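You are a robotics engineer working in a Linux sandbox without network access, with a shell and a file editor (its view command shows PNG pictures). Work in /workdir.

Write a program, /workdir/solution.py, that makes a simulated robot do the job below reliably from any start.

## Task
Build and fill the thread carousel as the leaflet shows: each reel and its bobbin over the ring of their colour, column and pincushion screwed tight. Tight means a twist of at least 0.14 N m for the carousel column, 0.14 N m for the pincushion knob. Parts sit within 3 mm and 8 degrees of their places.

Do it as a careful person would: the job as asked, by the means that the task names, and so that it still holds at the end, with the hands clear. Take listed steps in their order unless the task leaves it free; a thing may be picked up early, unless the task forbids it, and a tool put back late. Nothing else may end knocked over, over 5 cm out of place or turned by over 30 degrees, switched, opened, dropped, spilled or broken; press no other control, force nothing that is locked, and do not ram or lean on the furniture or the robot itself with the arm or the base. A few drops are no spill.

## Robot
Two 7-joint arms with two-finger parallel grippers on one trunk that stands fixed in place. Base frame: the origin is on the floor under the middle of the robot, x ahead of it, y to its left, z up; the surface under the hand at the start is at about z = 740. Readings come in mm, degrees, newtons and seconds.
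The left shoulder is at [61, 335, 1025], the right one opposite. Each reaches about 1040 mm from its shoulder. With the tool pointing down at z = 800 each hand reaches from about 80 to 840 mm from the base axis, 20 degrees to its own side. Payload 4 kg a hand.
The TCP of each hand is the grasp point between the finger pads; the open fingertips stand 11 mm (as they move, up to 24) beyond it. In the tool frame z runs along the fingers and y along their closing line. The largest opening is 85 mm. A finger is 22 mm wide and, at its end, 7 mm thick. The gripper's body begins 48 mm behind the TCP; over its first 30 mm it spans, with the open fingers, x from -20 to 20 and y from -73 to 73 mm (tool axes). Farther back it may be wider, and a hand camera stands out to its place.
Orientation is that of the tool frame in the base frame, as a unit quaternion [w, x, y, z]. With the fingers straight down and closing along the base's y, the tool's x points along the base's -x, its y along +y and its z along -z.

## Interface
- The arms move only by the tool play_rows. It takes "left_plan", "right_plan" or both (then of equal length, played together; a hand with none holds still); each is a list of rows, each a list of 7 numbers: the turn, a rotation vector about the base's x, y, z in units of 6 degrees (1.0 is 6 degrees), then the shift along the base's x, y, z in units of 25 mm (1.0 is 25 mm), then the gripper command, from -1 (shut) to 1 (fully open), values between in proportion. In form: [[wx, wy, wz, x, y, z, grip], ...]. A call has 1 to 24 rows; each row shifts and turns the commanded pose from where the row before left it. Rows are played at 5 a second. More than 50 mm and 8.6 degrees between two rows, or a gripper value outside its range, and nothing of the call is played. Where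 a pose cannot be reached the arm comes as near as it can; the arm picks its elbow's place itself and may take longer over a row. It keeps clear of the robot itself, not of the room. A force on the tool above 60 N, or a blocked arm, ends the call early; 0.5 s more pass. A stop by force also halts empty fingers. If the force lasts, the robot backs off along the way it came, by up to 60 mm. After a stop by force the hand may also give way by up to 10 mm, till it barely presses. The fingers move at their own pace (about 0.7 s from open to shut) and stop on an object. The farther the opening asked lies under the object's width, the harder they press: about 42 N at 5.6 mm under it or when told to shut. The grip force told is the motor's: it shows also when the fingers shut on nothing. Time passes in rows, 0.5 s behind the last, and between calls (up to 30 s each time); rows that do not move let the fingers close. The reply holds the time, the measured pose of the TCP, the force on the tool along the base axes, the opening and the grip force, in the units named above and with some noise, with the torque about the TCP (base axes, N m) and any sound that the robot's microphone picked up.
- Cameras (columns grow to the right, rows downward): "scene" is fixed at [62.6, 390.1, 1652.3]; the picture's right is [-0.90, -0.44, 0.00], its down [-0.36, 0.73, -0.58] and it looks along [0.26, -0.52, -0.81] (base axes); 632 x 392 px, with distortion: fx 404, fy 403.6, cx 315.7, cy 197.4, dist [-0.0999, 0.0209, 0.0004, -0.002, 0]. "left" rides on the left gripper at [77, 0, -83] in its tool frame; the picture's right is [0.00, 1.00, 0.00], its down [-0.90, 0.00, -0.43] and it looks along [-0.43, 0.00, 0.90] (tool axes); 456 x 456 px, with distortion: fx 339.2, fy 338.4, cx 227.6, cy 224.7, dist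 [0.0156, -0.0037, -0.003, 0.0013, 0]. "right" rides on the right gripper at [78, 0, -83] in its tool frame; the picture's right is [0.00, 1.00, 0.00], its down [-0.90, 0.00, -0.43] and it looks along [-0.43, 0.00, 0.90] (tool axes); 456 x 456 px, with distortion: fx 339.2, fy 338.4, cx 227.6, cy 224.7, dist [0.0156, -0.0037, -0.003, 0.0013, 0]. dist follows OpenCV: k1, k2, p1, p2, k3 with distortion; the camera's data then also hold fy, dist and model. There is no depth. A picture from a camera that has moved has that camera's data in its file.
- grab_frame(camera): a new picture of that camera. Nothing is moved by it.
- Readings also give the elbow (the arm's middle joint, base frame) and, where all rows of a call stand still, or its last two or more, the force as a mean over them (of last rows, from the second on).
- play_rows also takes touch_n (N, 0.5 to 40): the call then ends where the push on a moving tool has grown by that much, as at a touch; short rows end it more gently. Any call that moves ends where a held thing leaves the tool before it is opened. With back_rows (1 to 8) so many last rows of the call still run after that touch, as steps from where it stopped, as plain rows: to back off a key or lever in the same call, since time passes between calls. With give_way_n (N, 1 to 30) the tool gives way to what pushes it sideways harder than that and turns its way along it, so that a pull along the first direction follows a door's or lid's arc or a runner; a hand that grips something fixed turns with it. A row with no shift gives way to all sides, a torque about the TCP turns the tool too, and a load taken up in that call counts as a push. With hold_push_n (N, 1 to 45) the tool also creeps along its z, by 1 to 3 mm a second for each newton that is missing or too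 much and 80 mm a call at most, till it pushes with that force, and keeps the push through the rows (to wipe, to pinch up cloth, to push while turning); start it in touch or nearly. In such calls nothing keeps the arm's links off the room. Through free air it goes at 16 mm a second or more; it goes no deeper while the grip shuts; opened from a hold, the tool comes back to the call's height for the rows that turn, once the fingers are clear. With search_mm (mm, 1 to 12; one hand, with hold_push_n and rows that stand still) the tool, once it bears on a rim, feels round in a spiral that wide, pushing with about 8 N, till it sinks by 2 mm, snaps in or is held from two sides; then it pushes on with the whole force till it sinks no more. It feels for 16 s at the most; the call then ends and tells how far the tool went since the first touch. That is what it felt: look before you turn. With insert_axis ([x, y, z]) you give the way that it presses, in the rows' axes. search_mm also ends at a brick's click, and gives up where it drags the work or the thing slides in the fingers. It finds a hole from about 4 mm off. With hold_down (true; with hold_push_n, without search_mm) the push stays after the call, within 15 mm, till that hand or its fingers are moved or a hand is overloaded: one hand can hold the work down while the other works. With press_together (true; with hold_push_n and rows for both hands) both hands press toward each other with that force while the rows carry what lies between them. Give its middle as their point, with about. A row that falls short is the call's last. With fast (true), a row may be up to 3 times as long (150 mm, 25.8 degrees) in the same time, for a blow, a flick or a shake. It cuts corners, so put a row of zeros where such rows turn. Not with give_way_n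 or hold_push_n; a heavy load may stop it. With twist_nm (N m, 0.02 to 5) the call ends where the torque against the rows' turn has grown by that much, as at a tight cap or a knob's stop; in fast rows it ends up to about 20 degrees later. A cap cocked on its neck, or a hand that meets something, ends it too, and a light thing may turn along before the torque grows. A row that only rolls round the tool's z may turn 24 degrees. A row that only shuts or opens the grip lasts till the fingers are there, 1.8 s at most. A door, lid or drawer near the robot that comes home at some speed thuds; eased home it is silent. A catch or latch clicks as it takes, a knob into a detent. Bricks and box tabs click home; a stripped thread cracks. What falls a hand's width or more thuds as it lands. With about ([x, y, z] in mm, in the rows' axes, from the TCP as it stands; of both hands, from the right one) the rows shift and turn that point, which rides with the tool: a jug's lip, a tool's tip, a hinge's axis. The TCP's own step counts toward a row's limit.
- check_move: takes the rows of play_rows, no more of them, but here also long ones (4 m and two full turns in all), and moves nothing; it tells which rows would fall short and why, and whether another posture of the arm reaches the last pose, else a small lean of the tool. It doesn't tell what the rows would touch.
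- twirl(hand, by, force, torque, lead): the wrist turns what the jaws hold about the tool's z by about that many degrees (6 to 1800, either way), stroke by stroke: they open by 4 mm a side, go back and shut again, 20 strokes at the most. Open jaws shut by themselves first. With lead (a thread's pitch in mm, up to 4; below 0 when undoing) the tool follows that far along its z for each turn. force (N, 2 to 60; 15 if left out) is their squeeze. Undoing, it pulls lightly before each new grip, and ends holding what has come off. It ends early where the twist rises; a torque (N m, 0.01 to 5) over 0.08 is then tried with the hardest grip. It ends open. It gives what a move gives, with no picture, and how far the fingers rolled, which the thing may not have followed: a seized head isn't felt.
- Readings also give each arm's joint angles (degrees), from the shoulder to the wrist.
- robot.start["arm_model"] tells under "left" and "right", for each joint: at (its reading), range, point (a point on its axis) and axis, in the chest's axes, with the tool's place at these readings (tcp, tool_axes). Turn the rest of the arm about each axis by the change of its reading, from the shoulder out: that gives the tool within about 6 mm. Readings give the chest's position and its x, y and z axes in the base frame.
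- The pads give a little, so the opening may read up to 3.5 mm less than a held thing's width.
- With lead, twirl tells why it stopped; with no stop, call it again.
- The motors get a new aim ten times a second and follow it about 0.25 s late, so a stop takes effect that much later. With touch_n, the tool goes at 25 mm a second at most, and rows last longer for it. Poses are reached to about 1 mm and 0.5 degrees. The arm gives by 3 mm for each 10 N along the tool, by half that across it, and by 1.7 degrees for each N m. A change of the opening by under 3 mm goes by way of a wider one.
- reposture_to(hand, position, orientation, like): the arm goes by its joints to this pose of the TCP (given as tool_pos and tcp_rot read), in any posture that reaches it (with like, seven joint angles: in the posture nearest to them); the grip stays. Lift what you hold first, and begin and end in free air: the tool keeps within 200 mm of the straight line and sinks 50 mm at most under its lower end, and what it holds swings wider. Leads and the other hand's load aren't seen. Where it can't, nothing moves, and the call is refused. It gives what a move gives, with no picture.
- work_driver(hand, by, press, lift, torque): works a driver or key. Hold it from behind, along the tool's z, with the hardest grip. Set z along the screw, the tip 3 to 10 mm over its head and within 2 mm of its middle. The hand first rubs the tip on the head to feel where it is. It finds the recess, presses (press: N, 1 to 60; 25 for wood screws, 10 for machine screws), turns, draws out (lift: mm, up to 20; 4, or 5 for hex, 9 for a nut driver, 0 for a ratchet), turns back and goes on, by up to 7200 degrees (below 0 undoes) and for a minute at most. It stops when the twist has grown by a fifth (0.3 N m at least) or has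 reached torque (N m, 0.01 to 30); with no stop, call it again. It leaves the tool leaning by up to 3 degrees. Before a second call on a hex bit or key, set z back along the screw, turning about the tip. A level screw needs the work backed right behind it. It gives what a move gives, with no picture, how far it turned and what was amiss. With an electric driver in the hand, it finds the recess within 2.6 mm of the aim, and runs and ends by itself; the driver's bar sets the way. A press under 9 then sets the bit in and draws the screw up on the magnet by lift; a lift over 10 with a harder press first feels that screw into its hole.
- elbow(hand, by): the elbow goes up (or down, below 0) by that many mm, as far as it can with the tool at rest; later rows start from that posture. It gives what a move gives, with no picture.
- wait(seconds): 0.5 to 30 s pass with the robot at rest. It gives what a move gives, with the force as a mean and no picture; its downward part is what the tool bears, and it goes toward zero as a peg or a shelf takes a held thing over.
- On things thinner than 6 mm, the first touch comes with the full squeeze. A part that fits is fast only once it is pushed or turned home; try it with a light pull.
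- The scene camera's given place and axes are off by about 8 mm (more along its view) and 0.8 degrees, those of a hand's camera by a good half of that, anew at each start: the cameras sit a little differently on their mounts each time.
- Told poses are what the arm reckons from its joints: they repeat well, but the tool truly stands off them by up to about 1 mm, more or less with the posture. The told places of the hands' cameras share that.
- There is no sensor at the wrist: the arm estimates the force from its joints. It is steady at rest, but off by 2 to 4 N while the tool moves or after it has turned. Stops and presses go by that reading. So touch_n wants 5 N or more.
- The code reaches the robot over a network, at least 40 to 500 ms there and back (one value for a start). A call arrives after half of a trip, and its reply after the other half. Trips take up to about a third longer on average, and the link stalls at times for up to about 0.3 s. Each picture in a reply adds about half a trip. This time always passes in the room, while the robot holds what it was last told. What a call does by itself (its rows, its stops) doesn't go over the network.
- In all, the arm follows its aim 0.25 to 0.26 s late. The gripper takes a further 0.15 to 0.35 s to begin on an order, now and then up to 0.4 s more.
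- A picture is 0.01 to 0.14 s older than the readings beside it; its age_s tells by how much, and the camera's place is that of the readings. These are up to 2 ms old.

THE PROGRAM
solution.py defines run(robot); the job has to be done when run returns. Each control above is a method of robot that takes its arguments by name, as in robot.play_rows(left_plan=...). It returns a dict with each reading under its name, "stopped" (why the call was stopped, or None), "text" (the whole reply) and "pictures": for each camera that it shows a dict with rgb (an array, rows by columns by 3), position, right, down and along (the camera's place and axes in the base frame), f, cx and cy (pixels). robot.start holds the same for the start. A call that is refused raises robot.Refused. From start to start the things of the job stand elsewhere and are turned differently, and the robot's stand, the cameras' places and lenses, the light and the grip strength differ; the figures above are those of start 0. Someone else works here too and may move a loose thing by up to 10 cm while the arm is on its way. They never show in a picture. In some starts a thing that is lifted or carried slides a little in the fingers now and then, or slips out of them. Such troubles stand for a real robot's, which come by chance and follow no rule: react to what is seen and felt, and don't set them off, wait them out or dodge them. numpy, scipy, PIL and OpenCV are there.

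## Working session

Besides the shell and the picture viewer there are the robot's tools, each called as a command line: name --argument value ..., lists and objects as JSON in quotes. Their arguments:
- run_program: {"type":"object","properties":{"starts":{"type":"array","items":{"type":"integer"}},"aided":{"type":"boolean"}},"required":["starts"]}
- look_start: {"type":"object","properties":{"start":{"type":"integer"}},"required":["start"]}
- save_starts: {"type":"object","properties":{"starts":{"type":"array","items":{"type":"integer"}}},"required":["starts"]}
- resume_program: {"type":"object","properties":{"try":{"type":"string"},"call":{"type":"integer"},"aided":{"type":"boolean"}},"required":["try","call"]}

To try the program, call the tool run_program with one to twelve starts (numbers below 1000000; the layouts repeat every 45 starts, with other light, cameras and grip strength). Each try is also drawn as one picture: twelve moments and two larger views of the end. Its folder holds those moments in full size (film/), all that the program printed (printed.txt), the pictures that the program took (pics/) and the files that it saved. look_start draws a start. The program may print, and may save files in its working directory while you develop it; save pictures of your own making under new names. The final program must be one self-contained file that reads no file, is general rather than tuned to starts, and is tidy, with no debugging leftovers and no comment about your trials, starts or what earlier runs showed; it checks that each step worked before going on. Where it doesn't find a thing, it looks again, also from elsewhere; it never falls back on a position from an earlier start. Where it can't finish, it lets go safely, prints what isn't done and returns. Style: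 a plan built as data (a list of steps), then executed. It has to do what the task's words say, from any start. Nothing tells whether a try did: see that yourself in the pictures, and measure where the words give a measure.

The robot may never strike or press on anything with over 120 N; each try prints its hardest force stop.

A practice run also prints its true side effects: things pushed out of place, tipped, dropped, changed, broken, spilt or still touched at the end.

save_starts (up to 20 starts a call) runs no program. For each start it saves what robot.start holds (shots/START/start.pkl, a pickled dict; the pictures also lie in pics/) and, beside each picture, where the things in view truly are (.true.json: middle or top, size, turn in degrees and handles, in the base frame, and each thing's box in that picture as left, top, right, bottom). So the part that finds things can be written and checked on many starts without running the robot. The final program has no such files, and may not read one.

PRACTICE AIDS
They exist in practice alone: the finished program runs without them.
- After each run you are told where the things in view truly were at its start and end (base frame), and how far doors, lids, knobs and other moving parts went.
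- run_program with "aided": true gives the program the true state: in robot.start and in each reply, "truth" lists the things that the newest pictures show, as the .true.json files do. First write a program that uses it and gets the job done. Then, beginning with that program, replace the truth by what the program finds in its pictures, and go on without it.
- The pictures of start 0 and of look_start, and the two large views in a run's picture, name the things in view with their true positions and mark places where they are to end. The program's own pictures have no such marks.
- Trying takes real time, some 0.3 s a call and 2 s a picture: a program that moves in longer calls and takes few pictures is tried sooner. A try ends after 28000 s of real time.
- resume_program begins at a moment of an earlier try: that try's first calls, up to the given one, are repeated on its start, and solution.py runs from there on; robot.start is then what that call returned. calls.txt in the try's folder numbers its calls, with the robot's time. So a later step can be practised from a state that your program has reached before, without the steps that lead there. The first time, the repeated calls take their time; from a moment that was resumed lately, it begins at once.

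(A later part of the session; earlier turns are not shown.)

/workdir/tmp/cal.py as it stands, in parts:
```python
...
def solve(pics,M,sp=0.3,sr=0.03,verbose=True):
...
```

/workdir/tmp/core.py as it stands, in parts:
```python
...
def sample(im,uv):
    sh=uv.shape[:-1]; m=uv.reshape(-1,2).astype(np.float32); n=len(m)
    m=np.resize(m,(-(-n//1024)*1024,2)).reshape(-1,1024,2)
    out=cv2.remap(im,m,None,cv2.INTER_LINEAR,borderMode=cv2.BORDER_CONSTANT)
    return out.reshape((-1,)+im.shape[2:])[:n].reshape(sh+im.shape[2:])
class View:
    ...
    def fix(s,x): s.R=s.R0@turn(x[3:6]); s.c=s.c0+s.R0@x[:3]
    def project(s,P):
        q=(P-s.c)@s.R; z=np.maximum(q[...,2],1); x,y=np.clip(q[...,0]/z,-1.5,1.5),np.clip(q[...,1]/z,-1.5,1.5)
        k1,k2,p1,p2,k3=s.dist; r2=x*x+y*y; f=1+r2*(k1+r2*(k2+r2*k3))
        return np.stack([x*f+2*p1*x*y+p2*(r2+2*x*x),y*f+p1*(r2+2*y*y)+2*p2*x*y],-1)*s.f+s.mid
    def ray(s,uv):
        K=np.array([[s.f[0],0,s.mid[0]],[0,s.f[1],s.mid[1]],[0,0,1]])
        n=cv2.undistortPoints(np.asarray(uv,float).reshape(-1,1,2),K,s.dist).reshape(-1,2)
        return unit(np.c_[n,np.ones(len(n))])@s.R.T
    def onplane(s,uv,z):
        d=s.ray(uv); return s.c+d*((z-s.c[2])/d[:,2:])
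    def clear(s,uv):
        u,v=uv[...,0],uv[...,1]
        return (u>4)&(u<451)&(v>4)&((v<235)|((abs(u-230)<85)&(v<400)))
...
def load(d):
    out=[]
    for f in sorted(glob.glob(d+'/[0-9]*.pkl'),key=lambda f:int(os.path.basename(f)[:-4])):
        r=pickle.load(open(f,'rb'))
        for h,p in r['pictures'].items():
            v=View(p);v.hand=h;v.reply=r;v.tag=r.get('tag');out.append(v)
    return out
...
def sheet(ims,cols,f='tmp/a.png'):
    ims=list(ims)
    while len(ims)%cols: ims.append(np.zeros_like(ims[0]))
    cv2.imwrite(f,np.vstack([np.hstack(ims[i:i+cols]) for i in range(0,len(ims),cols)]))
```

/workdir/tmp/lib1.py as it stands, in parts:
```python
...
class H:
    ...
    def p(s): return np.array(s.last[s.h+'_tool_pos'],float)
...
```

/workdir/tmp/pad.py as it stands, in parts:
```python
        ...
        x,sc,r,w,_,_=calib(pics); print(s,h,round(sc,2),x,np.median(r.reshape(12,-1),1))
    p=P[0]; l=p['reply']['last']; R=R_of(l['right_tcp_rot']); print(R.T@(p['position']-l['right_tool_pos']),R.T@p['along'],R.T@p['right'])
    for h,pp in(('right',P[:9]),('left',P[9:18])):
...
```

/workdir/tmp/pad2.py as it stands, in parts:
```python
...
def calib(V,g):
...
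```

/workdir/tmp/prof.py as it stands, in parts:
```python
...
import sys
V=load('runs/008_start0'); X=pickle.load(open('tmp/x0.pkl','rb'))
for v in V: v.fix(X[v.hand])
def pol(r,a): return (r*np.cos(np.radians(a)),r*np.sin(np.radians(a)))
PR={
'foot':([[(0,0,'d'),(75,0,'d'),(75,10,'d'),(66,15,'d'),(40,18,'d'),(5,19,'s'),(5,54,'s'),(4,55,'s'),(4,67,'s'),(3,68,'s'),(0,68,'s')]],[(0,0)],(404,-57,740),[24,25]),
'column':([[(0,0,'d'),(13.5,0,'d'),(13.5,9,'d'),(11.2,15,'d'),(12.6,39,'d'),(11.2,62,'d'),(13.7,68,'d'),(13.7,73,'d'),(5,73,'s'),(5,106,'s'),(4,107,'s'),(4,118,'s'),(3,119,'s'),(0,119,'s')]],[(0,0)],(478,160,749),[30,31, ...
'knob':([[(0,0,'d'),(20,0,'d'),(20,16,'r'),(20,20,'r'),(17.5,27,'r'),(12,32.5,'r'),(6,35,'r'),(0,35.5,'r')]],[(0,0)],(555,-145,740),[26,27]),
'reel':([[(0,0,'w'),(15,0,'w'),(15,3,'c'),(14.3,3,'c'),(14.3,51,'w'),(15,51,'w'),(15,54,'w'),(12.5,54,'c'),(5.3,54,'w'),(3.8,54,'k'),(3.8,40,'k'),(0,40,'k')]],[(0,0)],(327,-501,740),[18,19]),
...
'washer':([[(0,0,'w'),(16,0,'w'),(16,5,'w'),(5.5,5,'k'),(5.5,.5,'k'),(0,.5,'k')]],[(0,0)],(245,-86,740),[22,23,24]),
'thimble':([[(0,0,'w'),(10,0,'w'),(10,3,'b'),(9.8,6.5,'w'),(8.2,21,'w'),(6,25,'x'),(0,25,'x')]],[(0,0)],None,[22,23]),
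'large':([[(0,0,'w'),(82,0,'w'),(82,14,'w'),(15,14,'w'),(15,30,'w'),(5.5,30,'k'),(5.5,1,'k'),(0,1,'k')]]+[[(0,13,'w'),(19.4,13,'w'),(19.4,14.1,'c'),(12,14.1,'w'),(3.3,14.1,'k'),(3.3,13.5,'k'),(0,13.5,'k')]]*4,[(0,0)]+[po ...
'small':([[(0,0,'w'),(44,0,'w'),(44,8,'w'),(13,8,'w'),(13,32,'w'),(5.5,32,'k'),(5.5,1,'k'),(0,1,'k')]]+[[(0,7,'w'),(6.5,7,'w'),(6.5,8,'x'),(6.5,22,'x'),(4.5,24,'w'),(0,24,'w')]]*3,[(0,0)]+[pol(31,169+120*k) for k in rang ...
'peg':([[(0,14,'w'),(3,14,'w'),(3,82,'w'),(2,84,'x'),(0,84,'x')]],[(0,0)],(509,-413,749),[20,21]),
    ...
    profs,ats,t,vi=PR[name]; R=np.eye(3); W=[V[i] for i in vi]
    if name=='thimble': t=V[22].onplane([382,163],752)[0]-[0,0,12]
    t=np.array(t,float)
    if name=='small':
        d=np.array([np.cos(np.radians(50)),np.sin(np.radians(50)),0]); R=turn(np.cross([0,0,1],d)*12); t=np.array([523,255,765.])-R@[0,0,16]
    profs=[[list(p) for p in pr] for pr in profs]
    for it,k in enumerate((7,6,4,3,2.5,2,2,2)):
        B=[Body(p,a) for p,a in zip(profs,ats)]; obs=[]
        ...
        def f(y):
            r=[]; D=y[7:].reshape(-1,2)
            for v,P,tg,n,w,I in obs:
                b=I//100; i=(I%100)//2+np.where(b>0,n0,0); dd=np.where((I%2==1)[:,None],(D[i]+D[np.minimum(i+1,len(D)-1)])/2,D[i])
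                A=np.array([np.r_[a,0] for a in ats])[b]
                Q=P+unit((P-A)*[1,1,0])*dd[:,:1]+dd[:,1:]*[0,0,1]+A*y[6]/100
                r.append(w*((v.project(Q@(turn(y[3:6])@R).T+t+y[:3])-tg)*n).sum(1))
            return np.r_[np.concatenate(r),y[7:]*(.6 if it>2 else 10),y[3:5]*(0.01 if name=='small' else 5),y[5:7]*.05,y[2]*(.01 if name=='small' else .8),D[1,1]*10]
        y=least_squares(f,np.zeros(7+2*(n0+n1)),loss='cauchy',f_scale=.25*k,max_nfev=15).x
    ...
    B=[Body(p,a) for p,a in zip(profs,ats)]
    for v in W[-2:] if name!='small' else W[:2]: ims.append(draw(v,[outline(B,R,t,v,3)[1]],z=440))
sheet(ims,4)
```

run_program --starts '[0]' --aided true

```text
start 0: the program ran to its end; ended at 50 s after 35 calls; force stops 0; side effects: none; picture: runs/011_start0/film.png
truly, at the start (base frame, mm): carousel foot middle [404.0, -57.0, 774.0], turned -179.0 degrees; nylon bearing washer middle [245.0, -86.0, 742.0], turned 61.0 degrees; large carousel tier middle [291.0, 152.0, 764.0], turned 22.0 degrees; small carousel tier middle [523.0, 255.0, 765.0], turned 169.0 degrees; wooden reel peg middle [509.0, -233.0, 791.0], turned -90.0 degrees; cotton reel middle [327.0, -501.0, 767.0], turned -86.0 degrees; steel bobbin middle [477.0, -320.0, 755.0], turned 92.0 degrees; wooden reel peg middle [509.0, -293.0, 791.0], turned -90.0 degrees; cotton reel middle [294.0, -226.0, 776.0], turned 126.0 degrees; steel bobbin middle [474.0, -373.0, 755.0], turned -62.0 degrees; wooden reel peg middle [509.0, -353.0, 791.0], turned -90.0 degrees; cotton reel middle [228.0, -459.0, 767.0], turned 48.0 degrees; steel bobbin middle [571.0, 3.0, 746.0], turned -107.0 degrees; wooden reel peg middle [509.0, -413.0, 791.0], turned -90.0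 degrees; cotton reel middle [443.0, -172.0, 767.0], turned 51.0 degrees; steel bobbin middle [470.0, -241.0, 755.0], turned -88.0 degrees
truly, at the end (base frame, mm): carousel foot middle [404.0, -57.0, 774.0], turned -179.0 degrees; nylon bearing washer middle [245.0, -86.0, 742.0], turned 61.0 degrees; large carousel tier middle [291.0, 152.0, 764.0], turned 22.0 degrees; small carousel tier middle [523.0, 255.0, 765.0], turned 169.0 degrees; wooden reel peg middle [509.0, -233.0, 791.0], turned -90.0 degrees; cotton reel middle [327.0, -501.0, 767.0], turned -86.0 degrees; steel bobbin middle [477.0, -320.0, 755.0], turned 92.0 degrees; wooden reel peg middle [509.0, -293.0, 791.0], turned -90.0 degrees; cotton reel middle [294.0, -226.0, 776.0], turned 126.0 degrees; steel bobbin middle [474.0, -373.0, 755.0], turned -62.0 degrees; wooden reel peg middle [509.0, -353.0, 791.0], turned -90.0 degrees; cotton reel middle [228.0, -459.0, 767.0], turned 48.0 degrees; steel bobbin middle [571.0, 3.0, 746.0], turned -107.0 degrees; wooden reel peg middle [509.0, -413.0, 791.0], turned -90.0 degrees; cotton reel middle [443.0, -172.0, 767.0], turned 51.0 degrees; steel bobbin middle [470.0, -241.0, 755.0], turned -88.0 degrees
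```

```bash
cd /workdir; rm -f tmp/a.png; cat > tmp/v4.py <<'E'
from core import *
V=load('runs/011_start0'); X=pickle.load(open('tmp/x0.pkl','rb')); ims=[]
for i in (1,2,5,7):
    v=V[i]; v.fix(X['left']); p=np.array(v.reply['last']['right_tool_pos']); k=3.5; top=190 if i<7 else 330; 
    u,z=np.meshgrid(np.arange(-90*k,120*k)/k,np.arange(top*k,(top-220)*k,-1)/k)
    im=sample(v.rgb,v.project(p+u[...,None]*[1,0,0]+z[...,None]*[0,0,1])); im=(np.clip(im/255,0,1)**.6*255).astype(np.uint8)[:,:,::-1].copy()
    for zz in range(top-210,top,20):
        y=int((top-zz)*k); cv2.putText(im,str(zz),(0,y+4),0,.45,(0,255,255))
        for uu in range(-80,120,20): cv2.circle(im,(int((uu+90)*k),y),2,(0,255,255) if uu else (0,0,255),-1)
    ims.append(im)
sheet(ims,2)
E
python3 tmp/v4.py
```

```text
(no output)
```

View /workdir/tmp/a.png

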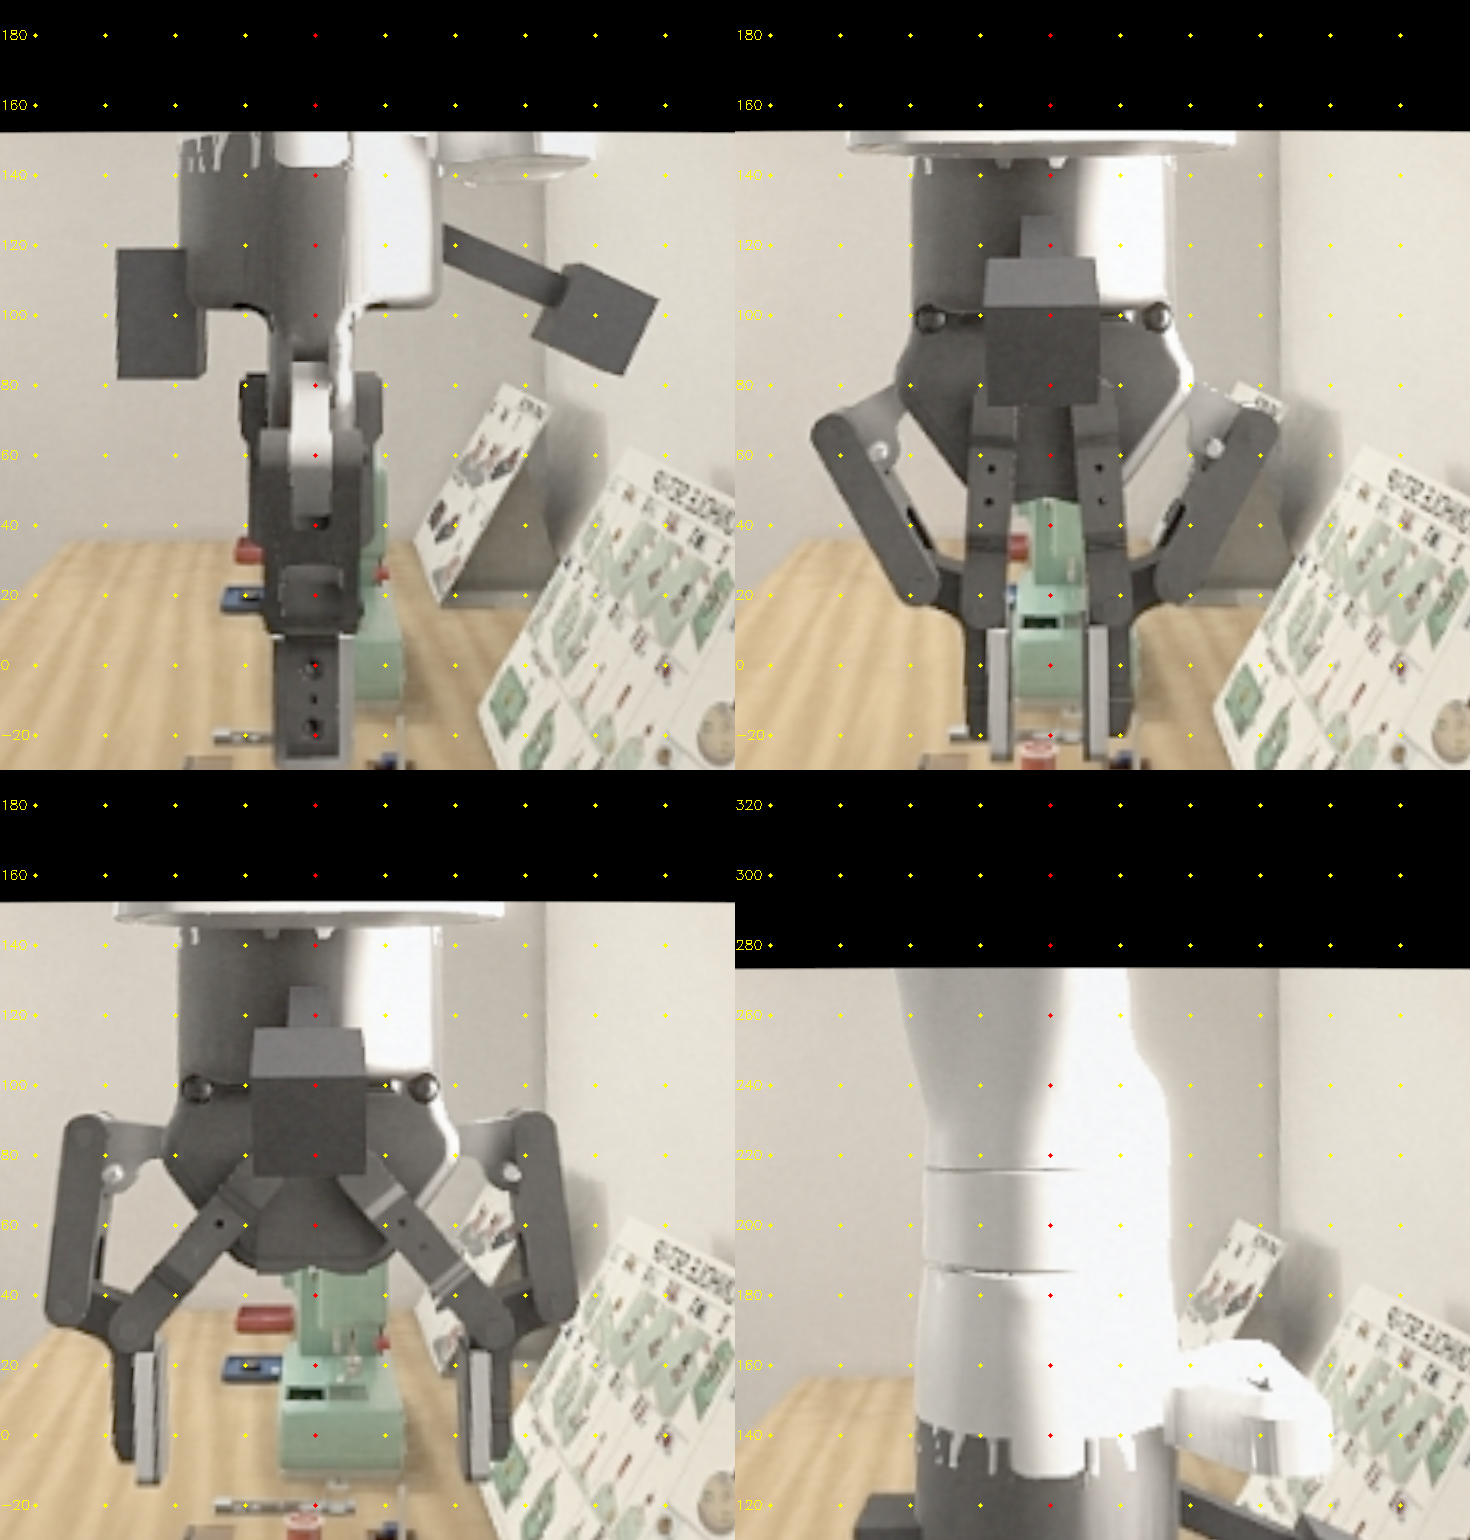

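```bash
cd /workdir; rm -f tmp/a.png; cat > tmp/v5.py <<'E'
from core import *
V=load('runs/008_start0'); X=pickle.load(open('tmp/x0.pkl','rb'))
for v in V: v.fix(X[v.hand])
def top(v,p,w,k):
    x,y=np.meshgrid(np.arange(-w*k,w*k)/k,np.arange(w*k,-w*k,-1)/k)
    im=sample(v.rgb,v.project(np.array(p,float)+np.dstack([x,y,0*x]))); im=(np.clip(im/255,0,1)**.7*255).astype(np.uint8)[:,:,::-1].copy()
    cv2.drawMarker(im,(w*k,w*k),(0,255,255),0,10); return im
def tri(obs):
    A=0;b=0
    for i,uv in obs:
        d=V[i].ray(uv)[0]; M=np.eye(3)-np.outer(d,d); A=A+M; b=b+M@V[i].c
    return np.linalg.solve(A,b)
ims=[top(V[i],(509,-353,833),15,7) for i in (0,1,2,3,5,6,7,20)]+[top(V[i],(478,160,868),15,7) for i in (9,10,11,12,13,14,32,33)]
sheet(ims,8)
print('column tip',tri([(32,(1132-912,1587-1368)),(33,(1586-1368,1641-1368)),(31,(613-456,1764-1368))]))
print('knob',tri([(26,(235.5,1105-912)),(27,(691.5-456,1106-912))]))
for a,b in (((247,1498),(711,1524)),((177,1588),(636,1583)),((279,1597),(735,1574)),((240.5,1570),(696,1580))):
    print('stud',tri([(30,(a[0],a[1]-1368)),(31,(b[0]-456,b[1]-1368))]))
E
python3 tmp/v5.py
```

```text
column tip [470.72 155.03 866.97]
knob [ 557.29 -146.39  757.54]
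stud [528.96 287.67 769.63]
stud [493.21 244.77 776.58]
stud [547.41 233.64 765.51]
stud [524.77 255.9  780.36]
```

View /workdir/tmp/a.png

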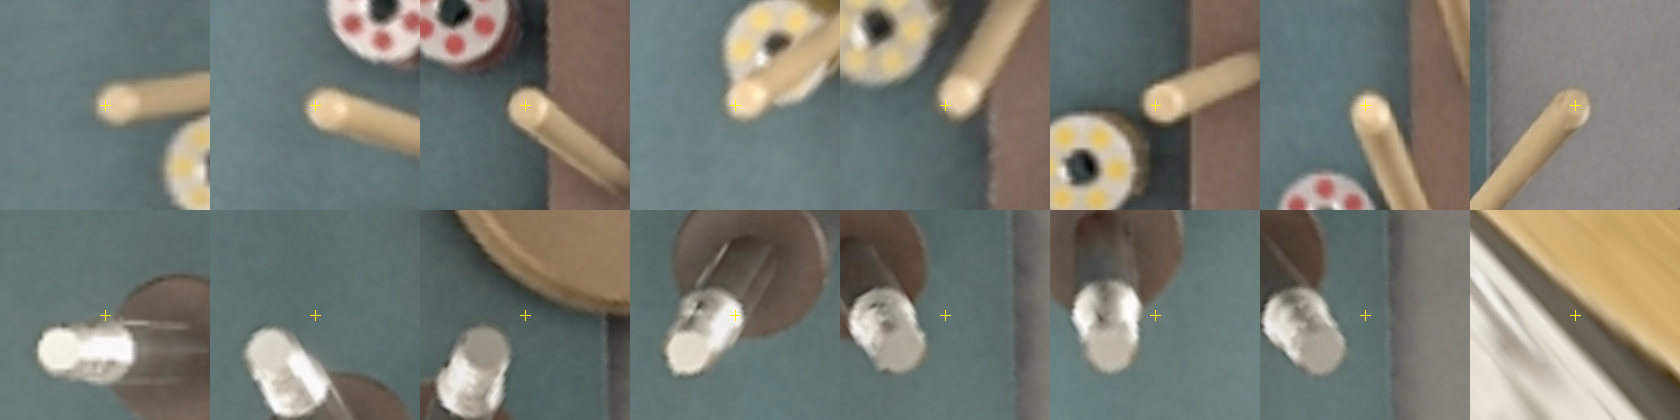

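```bash
cd /workdir; rm -f tmp/a.png; python3 - <<'E'
s=open('tmp/prof.py').read()
s=s.replace("(478,160,749),[30,31,32,33]","(471.3,155,749),[12,14,32,31,33]").replace("(555,-145,740),[26,27]","(557.3,-146.4,739),[0,1,3,5,6,26,27]")
s=s.replace("pol(31,169+120*k)","pol(32.7,80+120*k)").replace("(6.5,22,'x'),(4.5,24,'w'),(0,24,'w')","(6.5,20,'x'),(4.5,22,'w'),(0,22,'w')").replace("np.radians(50)","np.radians(5)").replace("[30,31,32]","[12,13,14,32,30,31]")
s=s.replace("(.6 if it>2 else 10)","(2.5 if it>3 else 20)").replace("(0.01 if name=='small' else 5)","(0.01 if name=='small' else 50)").replace("W[-2:] if name!='small' else W[:2]","W[-2:]").replace("(7,6,4,3,2.5,2,2,2)","(5,4,3,2.5,2,2,2,2)")
s=s.replace("'foot':([[(0,0,'d'),(75,0,'d'),(75,10,'d'),(66,15,'d'),(40,18,'d'),(5,19,'s'),(5,54,'s'),(4,55,'s'),(4,67,'s'),(3,68,'s'),(0,68,'s')]],[(0,0)],(404,-57,740),[24,25])","'foot':([[(0,0,'d'),(75,0,'d'),(75,13,'e'),(66,19,'e'),(5,20,'s'),(5,55,'s'),(4,56,'s'),(4,67,'s'),(3,68,'s'),(0,68,'s')]],[(0,0)],(404,-57,739),[5,6,24,25])")
s=s.replace("[(0,0,'w'),(10,0,'w'),(10,3,'b'),(9.8,6.5,'w'),(8.2,21,'w'),(6,25,'x'),(0,25,'x')]","[(0,0,'w'),(10,0,'w'),(10,3,'b'),(9.8,6.5,'w'),(8.4,21,'w'),(6.6,24.5,'x'),(0,24.5,'x')]").replace("t=V[22].onplane([382,163],752)[0]-[0,0,12]","t=(257.6,-148.3,739)")
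open('tmp/prof.py','w').write(s)
E
python3 tmp/prof.py foot column knob small thimble
```

```text
foot [404.27 -56.64 738.61] [-0.01 -0.    1.  ] 0.0
    [(0.0, 0.0, 'd'), (73.8, -0.0, 'd'), (75.3, 13.0, 'e'), (66.1, 19.2, 'e'), (4.4, 20.2, 's'), (2.4, 55.2, 's'), (4.1, 56.1, 's'), (3.7, 66.7, 's'), (2.8, 66.6, 's'), (0.0, 68.0, 's')]
column [470.52 153.25 749.26] [0.01 0.01 1.  ] 0.0
    [(0.0, 0.0, 'd'), (13.7, 0.0, 'd'), (13.4, 8.9, 'd'), (11.1, 14.6, 'd'), (12.5, 39.0, 'd'), (10.7, 62.1, 'd'), (12.8, 68.1, 'd'), (13.9, 73.1, 'd'), (4.8, 73.7, 's'), (4.1, 106.0, 's'), (4.0, 107.0, 's'), (3.0, 117.7, 's'), (3.0, 117.6, 's'), (0.0, 119.0, 's')]
knob [ 557.03 -146.31  739.58] [0. 0. 1.] 0.0
    [(0.0, 0.0, 'd'), (16.5, -0.1, 'd'), (19.9, 16.7, 'r'), (20.8, 20.5, 'r'), (17.6, 28.5, 'r'), (12.0, 32.5, 'r'), (6.0, 35.0, 'r'), (0.0, 35.5, 'r')]
small [519.25 256.08 751.54] [0.21 0.   0.98] 31.94
    [(0.0, 0.0, 'w'), (43.5, -1.3, 'w'), (44.1, 5.8, 'w'), (12.8, 8.2, 'w'), (13.0, 29.0, 'w'), (5.3, 29.7, 'k'), (5.5, 1.0, 'k'), (0.0, 1.0, 'k')]
    [(0.0, 7.0, 'w'), (5.9, 7.7, 'w'), (5.7, 6.7, 'x'), (6.0, 20.1, 'x'), (6.0, 20.4, 'w'), (0.0, 22.0, 'w')]
thimble [ 257.62 -148.4   738.94] [ 0. -0.  1.] 0.0
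    [(0.0, 0.0, 'w'), (8.6, 0.0, 'w'), (9.9, 3.2, 'b'), (9.8, 6.7, 'w'), (8.5, 21.0, 'w'), (6.7, 24.5, 'x'), (0.0, 24.5, 'x')]
```

View /workdir/tmp/a.png

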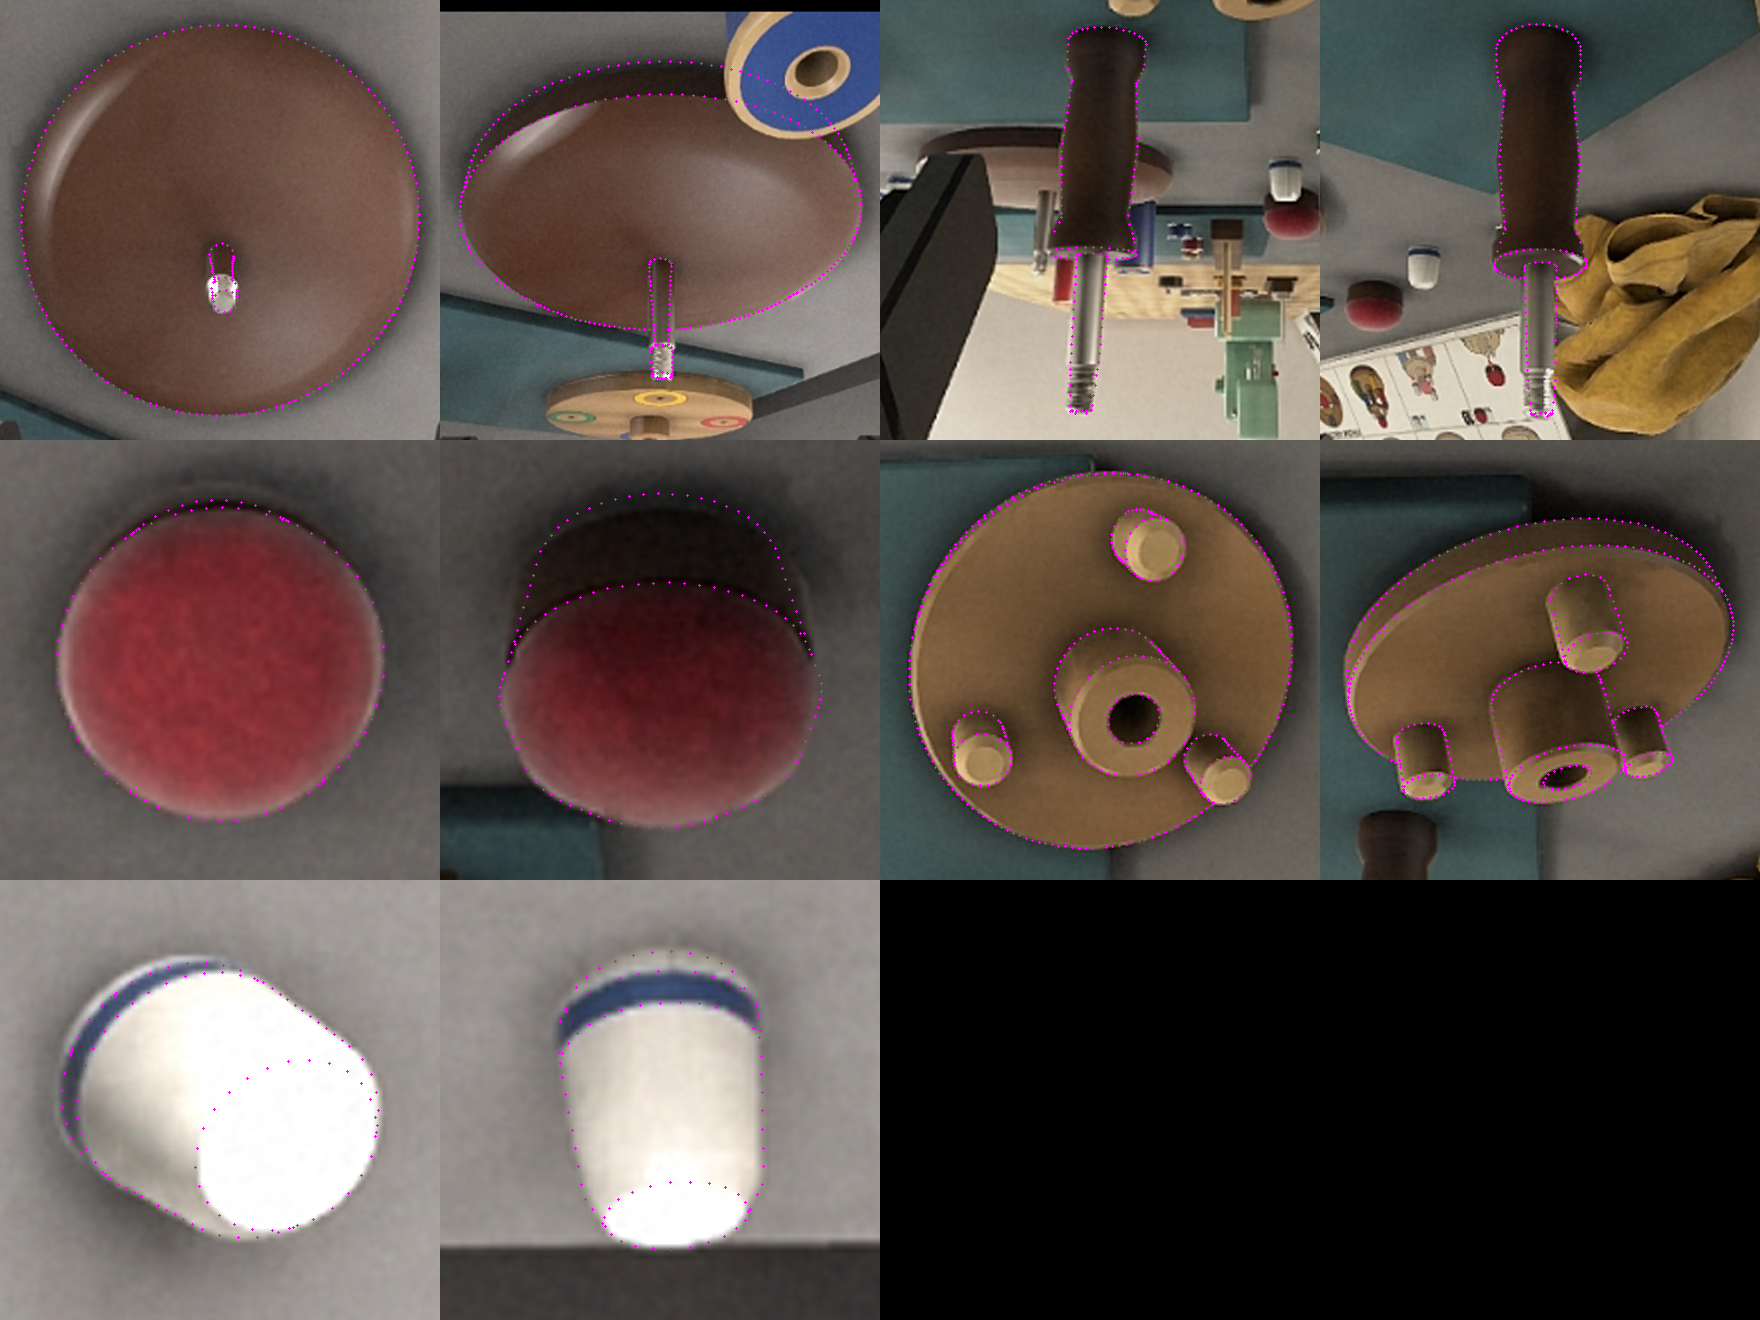

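```bash
cd /workdir; rm -f tmp/a.png; cat > tmp/v6.py <<'E'
from core import *
import pad2
np.set_printoptions(precision=2)
rows=[];mos=[]
for d in sorted(glob.glob('runs/010_*')):
    V=load(d); T={}
    for v in V:
        tr=v.reply['truth']; tr=tr['things'] if isinstance(tr,dict) else tr
        for t in tr: T[t['name'],tuple(np.round(np.array(t['centre'])/8))]=t
    X={}
    for h in ('right','left'):
        W=[v for v in V if v.hand==h]; X[h]=x=pad2.calib(W,pad2.G)[0]
        f=np.mean([v.rgb[370:420,:40].mean((0,1))+v.rgb[370:420,-40:].mean((0,1)) for v in W],0); f/=f.mean()
        px=np.concatenate([v.rgb[:235:3,::3].reshape(-1,3) for v in W]); w=f
        for lim in (.2,.12,.08):
            q=px/w; s=np.ptp(q,axis=1)/(q.max(1)+5); m=(s<lim)&(px.max(1)<245)&(px.max(1)>45); w=np.median(px[m]/px[m].mean(1,keepdims=True),0)
        for v in W: v.fix(x); v.hsv=cv2.cvtColor((v.rgb/w).astype('f'),cv2.COLOR_RGB2HSV)
        def get(P):
            o=[]
            for v in W:
                uv=v.project(P); ok=v.clear(uv); o.append(sample(v.hsv,uv)[ok])
            o=np.concatenate(o); 
            if len(o)<5: return '      -      '
            hh=(o[:,0]+60)%360-60; return '%4.0f %.2f %3.0f|'%(np.median(hh),np.median(o[:,1]),np.median(o[:,2]))
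        a=np.linspace(0,6.28,24); C=np.c_[np.cos(a),np.sin(a),0*a]; out=[]
        by=lambda n:[t for t in T.values() if n in t['name']]
        out.append(get(by('foot')[0]['centre']+C*45+[0,0,-15]))
        L=by('large')[0]; out.append(get(L['centre']+C*32))
        for k in range(4): b=np.radians(L['yaw']+90*k); out.append(get(L['centre']+C*15.5+[62*np.cos(b),62*np.sin(b),-1]))
        for t in by('reel')[:0]: pass
        out+=sorted(get(np.array(t['centre'])+C*9+[0,0,27]) for t in by('cotton') if t['tilt']==0)
        print(d[-3:],h[0],f,w,''.join(out))
    pickle.dump((X,list(T.values())),open(d+'/cal.pk','wb'))
    gx,gy=np.meshgrid(np.arange(620,-620,-2.),np.arange(900,180,-2.)); P=np.dstack([gy,gx,0*gx+749]); best=np.full(gx.shape,1e9); im=np.zeros(gx.shape+(3,),np.uint8)
    for v in V:
        uv=v.project(P); dd=np.linalg.norm(P-v.c,axis=-1)+1e9*~v.clear(uv); m=dd<best; best[m]=dd[m]; im[m]=sample(v.p['rgb'],uv)[m]
    mos.append(im[:,:,::-1])
sheet(mos,3)
E
python3 tmp/v6.py
```

```text
141 r [0.98 1.   1.01] [0.98 1.01 1.01]   18 0.36  82|      -            -            -            -            -        47 0.73 253| 140 0.51 120| 223 0.61 154|
141 l [1.01 0.99 0.99] [1.03 1.   0.97]   17 0.34  82|  31 0.42 122| 131 0.36  93| 227 0.47 103|   4 0.66 132|  44 0.71 178|      -            -            -      
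142 r [1.07 1.01 0.92] [1.06 1.01 0.93]   17 0.40  77|      -            -            -            -            -        -1 0.70 204|  43 0.77 165| 119 0.40 138| 224 0.57 182|
142 l [1.06 1.   0.94] [1.06 1.   0.94]   18 0.37  95|  40 0.40 241| 131 0.41 211| 224 0.50 220|  -1 0.70 230|  69 0.32 254|      -            -        45 0.78 200| 138 0.51 173|
144 r [1.03 1.02 0.95] [1.03 1.02 0.96]   19 0.49 137|      -            -            -            -            -        -1 0.73 206| 139 0.50 209| 222 0.62 203|
144 l [1.06 1.   0.94] [1.05 1.   0.94]   18 0.47 111|  34 0.46 156| 125 0.42 102| 224 0.55 140|   8 0.71 180|  46 0.72 206|      -            -       140 0.48 172|
147 r [1.05 1.01 0.94] [1.03 1.02 0.95]   18 0.43  97|      -            -            -            -            -        50 0.74 247| 138 0.51 190| 223 0.62 151|
147 l [1.1  1.01 0.89] [1.07 1.01 0.92]   19 0.50  67|  32 0.49 113| 134 0.47  79| 225 0.58 103|   3 0.74 138|  45 0.77 169|      -            -            -      
149 r [1.08 1.02 0.9 ] [1.07 1.02 0.91]   18 0.43 114|      -            -            -            -            -        -1 0.68 224|  61 0.42 224| 223 0.58 194|
149 l [1.09 1.   0.91] [1.1  1.   0.91]   18 0.43  97|  34 0.46 167| 129 0.40 135| 223 0.59 179|  -1 0.70 176|  53 0.57 215|      -            -        62 0.42 233|
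152 r [1.03 0.99 0.98] [1.01 0.99 1.  ]   18 0.46 143|      -            -            -            -            -        -1 0.63 251| 139 0.49 191| 222 0.60 235|
152 l [1.01 1.   0.99] [0.99 1.   1.01]   18 0.48 120|  33 0.46 175| 136 0.46 150| 223 0.61 156|  -1 0.75 187|  49 0.67 235|      -            -            -      
163 r [1.04 1.   0.96] [1.02 1.   0.97]   18 0.47 122|      -            -            -            -            -        -1 0.71 205|  46 0.80 222| 139 0.53 183| 223 0.62 166|
163 l [1.06 1.01 0.93] [1.04 1.   0.96]   19 0.47 118|  33 0.47 147| 137 0.46 111| 223 0.62 152|  -1 0.75 175|  46 0.80 200|      -            -            -        47 0.80 211|
166 r [1.08 1.   0.91] [1.08 1.   0.92]       -            -            -            -            -            -            -        -1 0.71 123|  46 0.78 157| 138 0.51  80|
166 l [1.07 0.99 0.94] [1.07 0.99 0.94]   18 0.35  80|  33 0.43 174| 135 0.42 117| 223 0.58 222|  -2 0.61 230|  45 0.69 206|      -            -            -       224 0.60 138|
169 r [1.06 0.98 0.96] [1.06 0.98 0.96]   18 0.36  86|      -            -            -            -            -        -1 0.69 182|  46 0.77 211| 136 0.48 108| 224 0.60 157|
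169 l [1.03 0.99 0.98] [1.04 0.99 0.97]   18 0.38  85|  33 0.45 144| 137 0.44 112| 225 0.55 133|   3 0.66 160|  46 0.72 214|      -            -            -            -      
170 r [1.03 1.01 0.96] [1.03 1.01 0.96]   17 0.35  76|      -            -            -            -            -        -1 0.71 178| 138 0.50 114| 223 0.60 119|
170 l [1.09 1.   0.91] [1.14 0.99 0.87]   18 0.35  96|  32 0.43 158| 135 0.38 123| 225 0.56 146|   5 0.65 168|  46 0.73 221|      -            -            -      
172 r [1.08 1.   0.93] [1.08 1.   0.92]   18 0.41 123|      -            -            -            -            -        -2 0.68 227| 158 0.08 255| 223 0.60 222|
172 l [1.11 0.99 0.89] [1.11 0.99 0.9 ]   18 0.45 104|  32 0.45 130| 126 0.35 111| 227 0.51 121|   3 0.70 147|  45 0.72 166|      -            -       126 0.11 225|
175 r [1.1  1.01 0.89] [1.08 1.01 0.92]   19 0.42 158|      -            -            -            -            -        -1 0.55 235|  84 0.14 251| 137 0.48 173| 223 0.56 195|
175 l [1.09 1.   0.91] [1.07 1.   0.93]   19 0.39 170|  41 0.34 229| 137 0.45 190| 223 0.53 234|   3 0.52 224|  70 0.26 245|      -            -            -            -      
```

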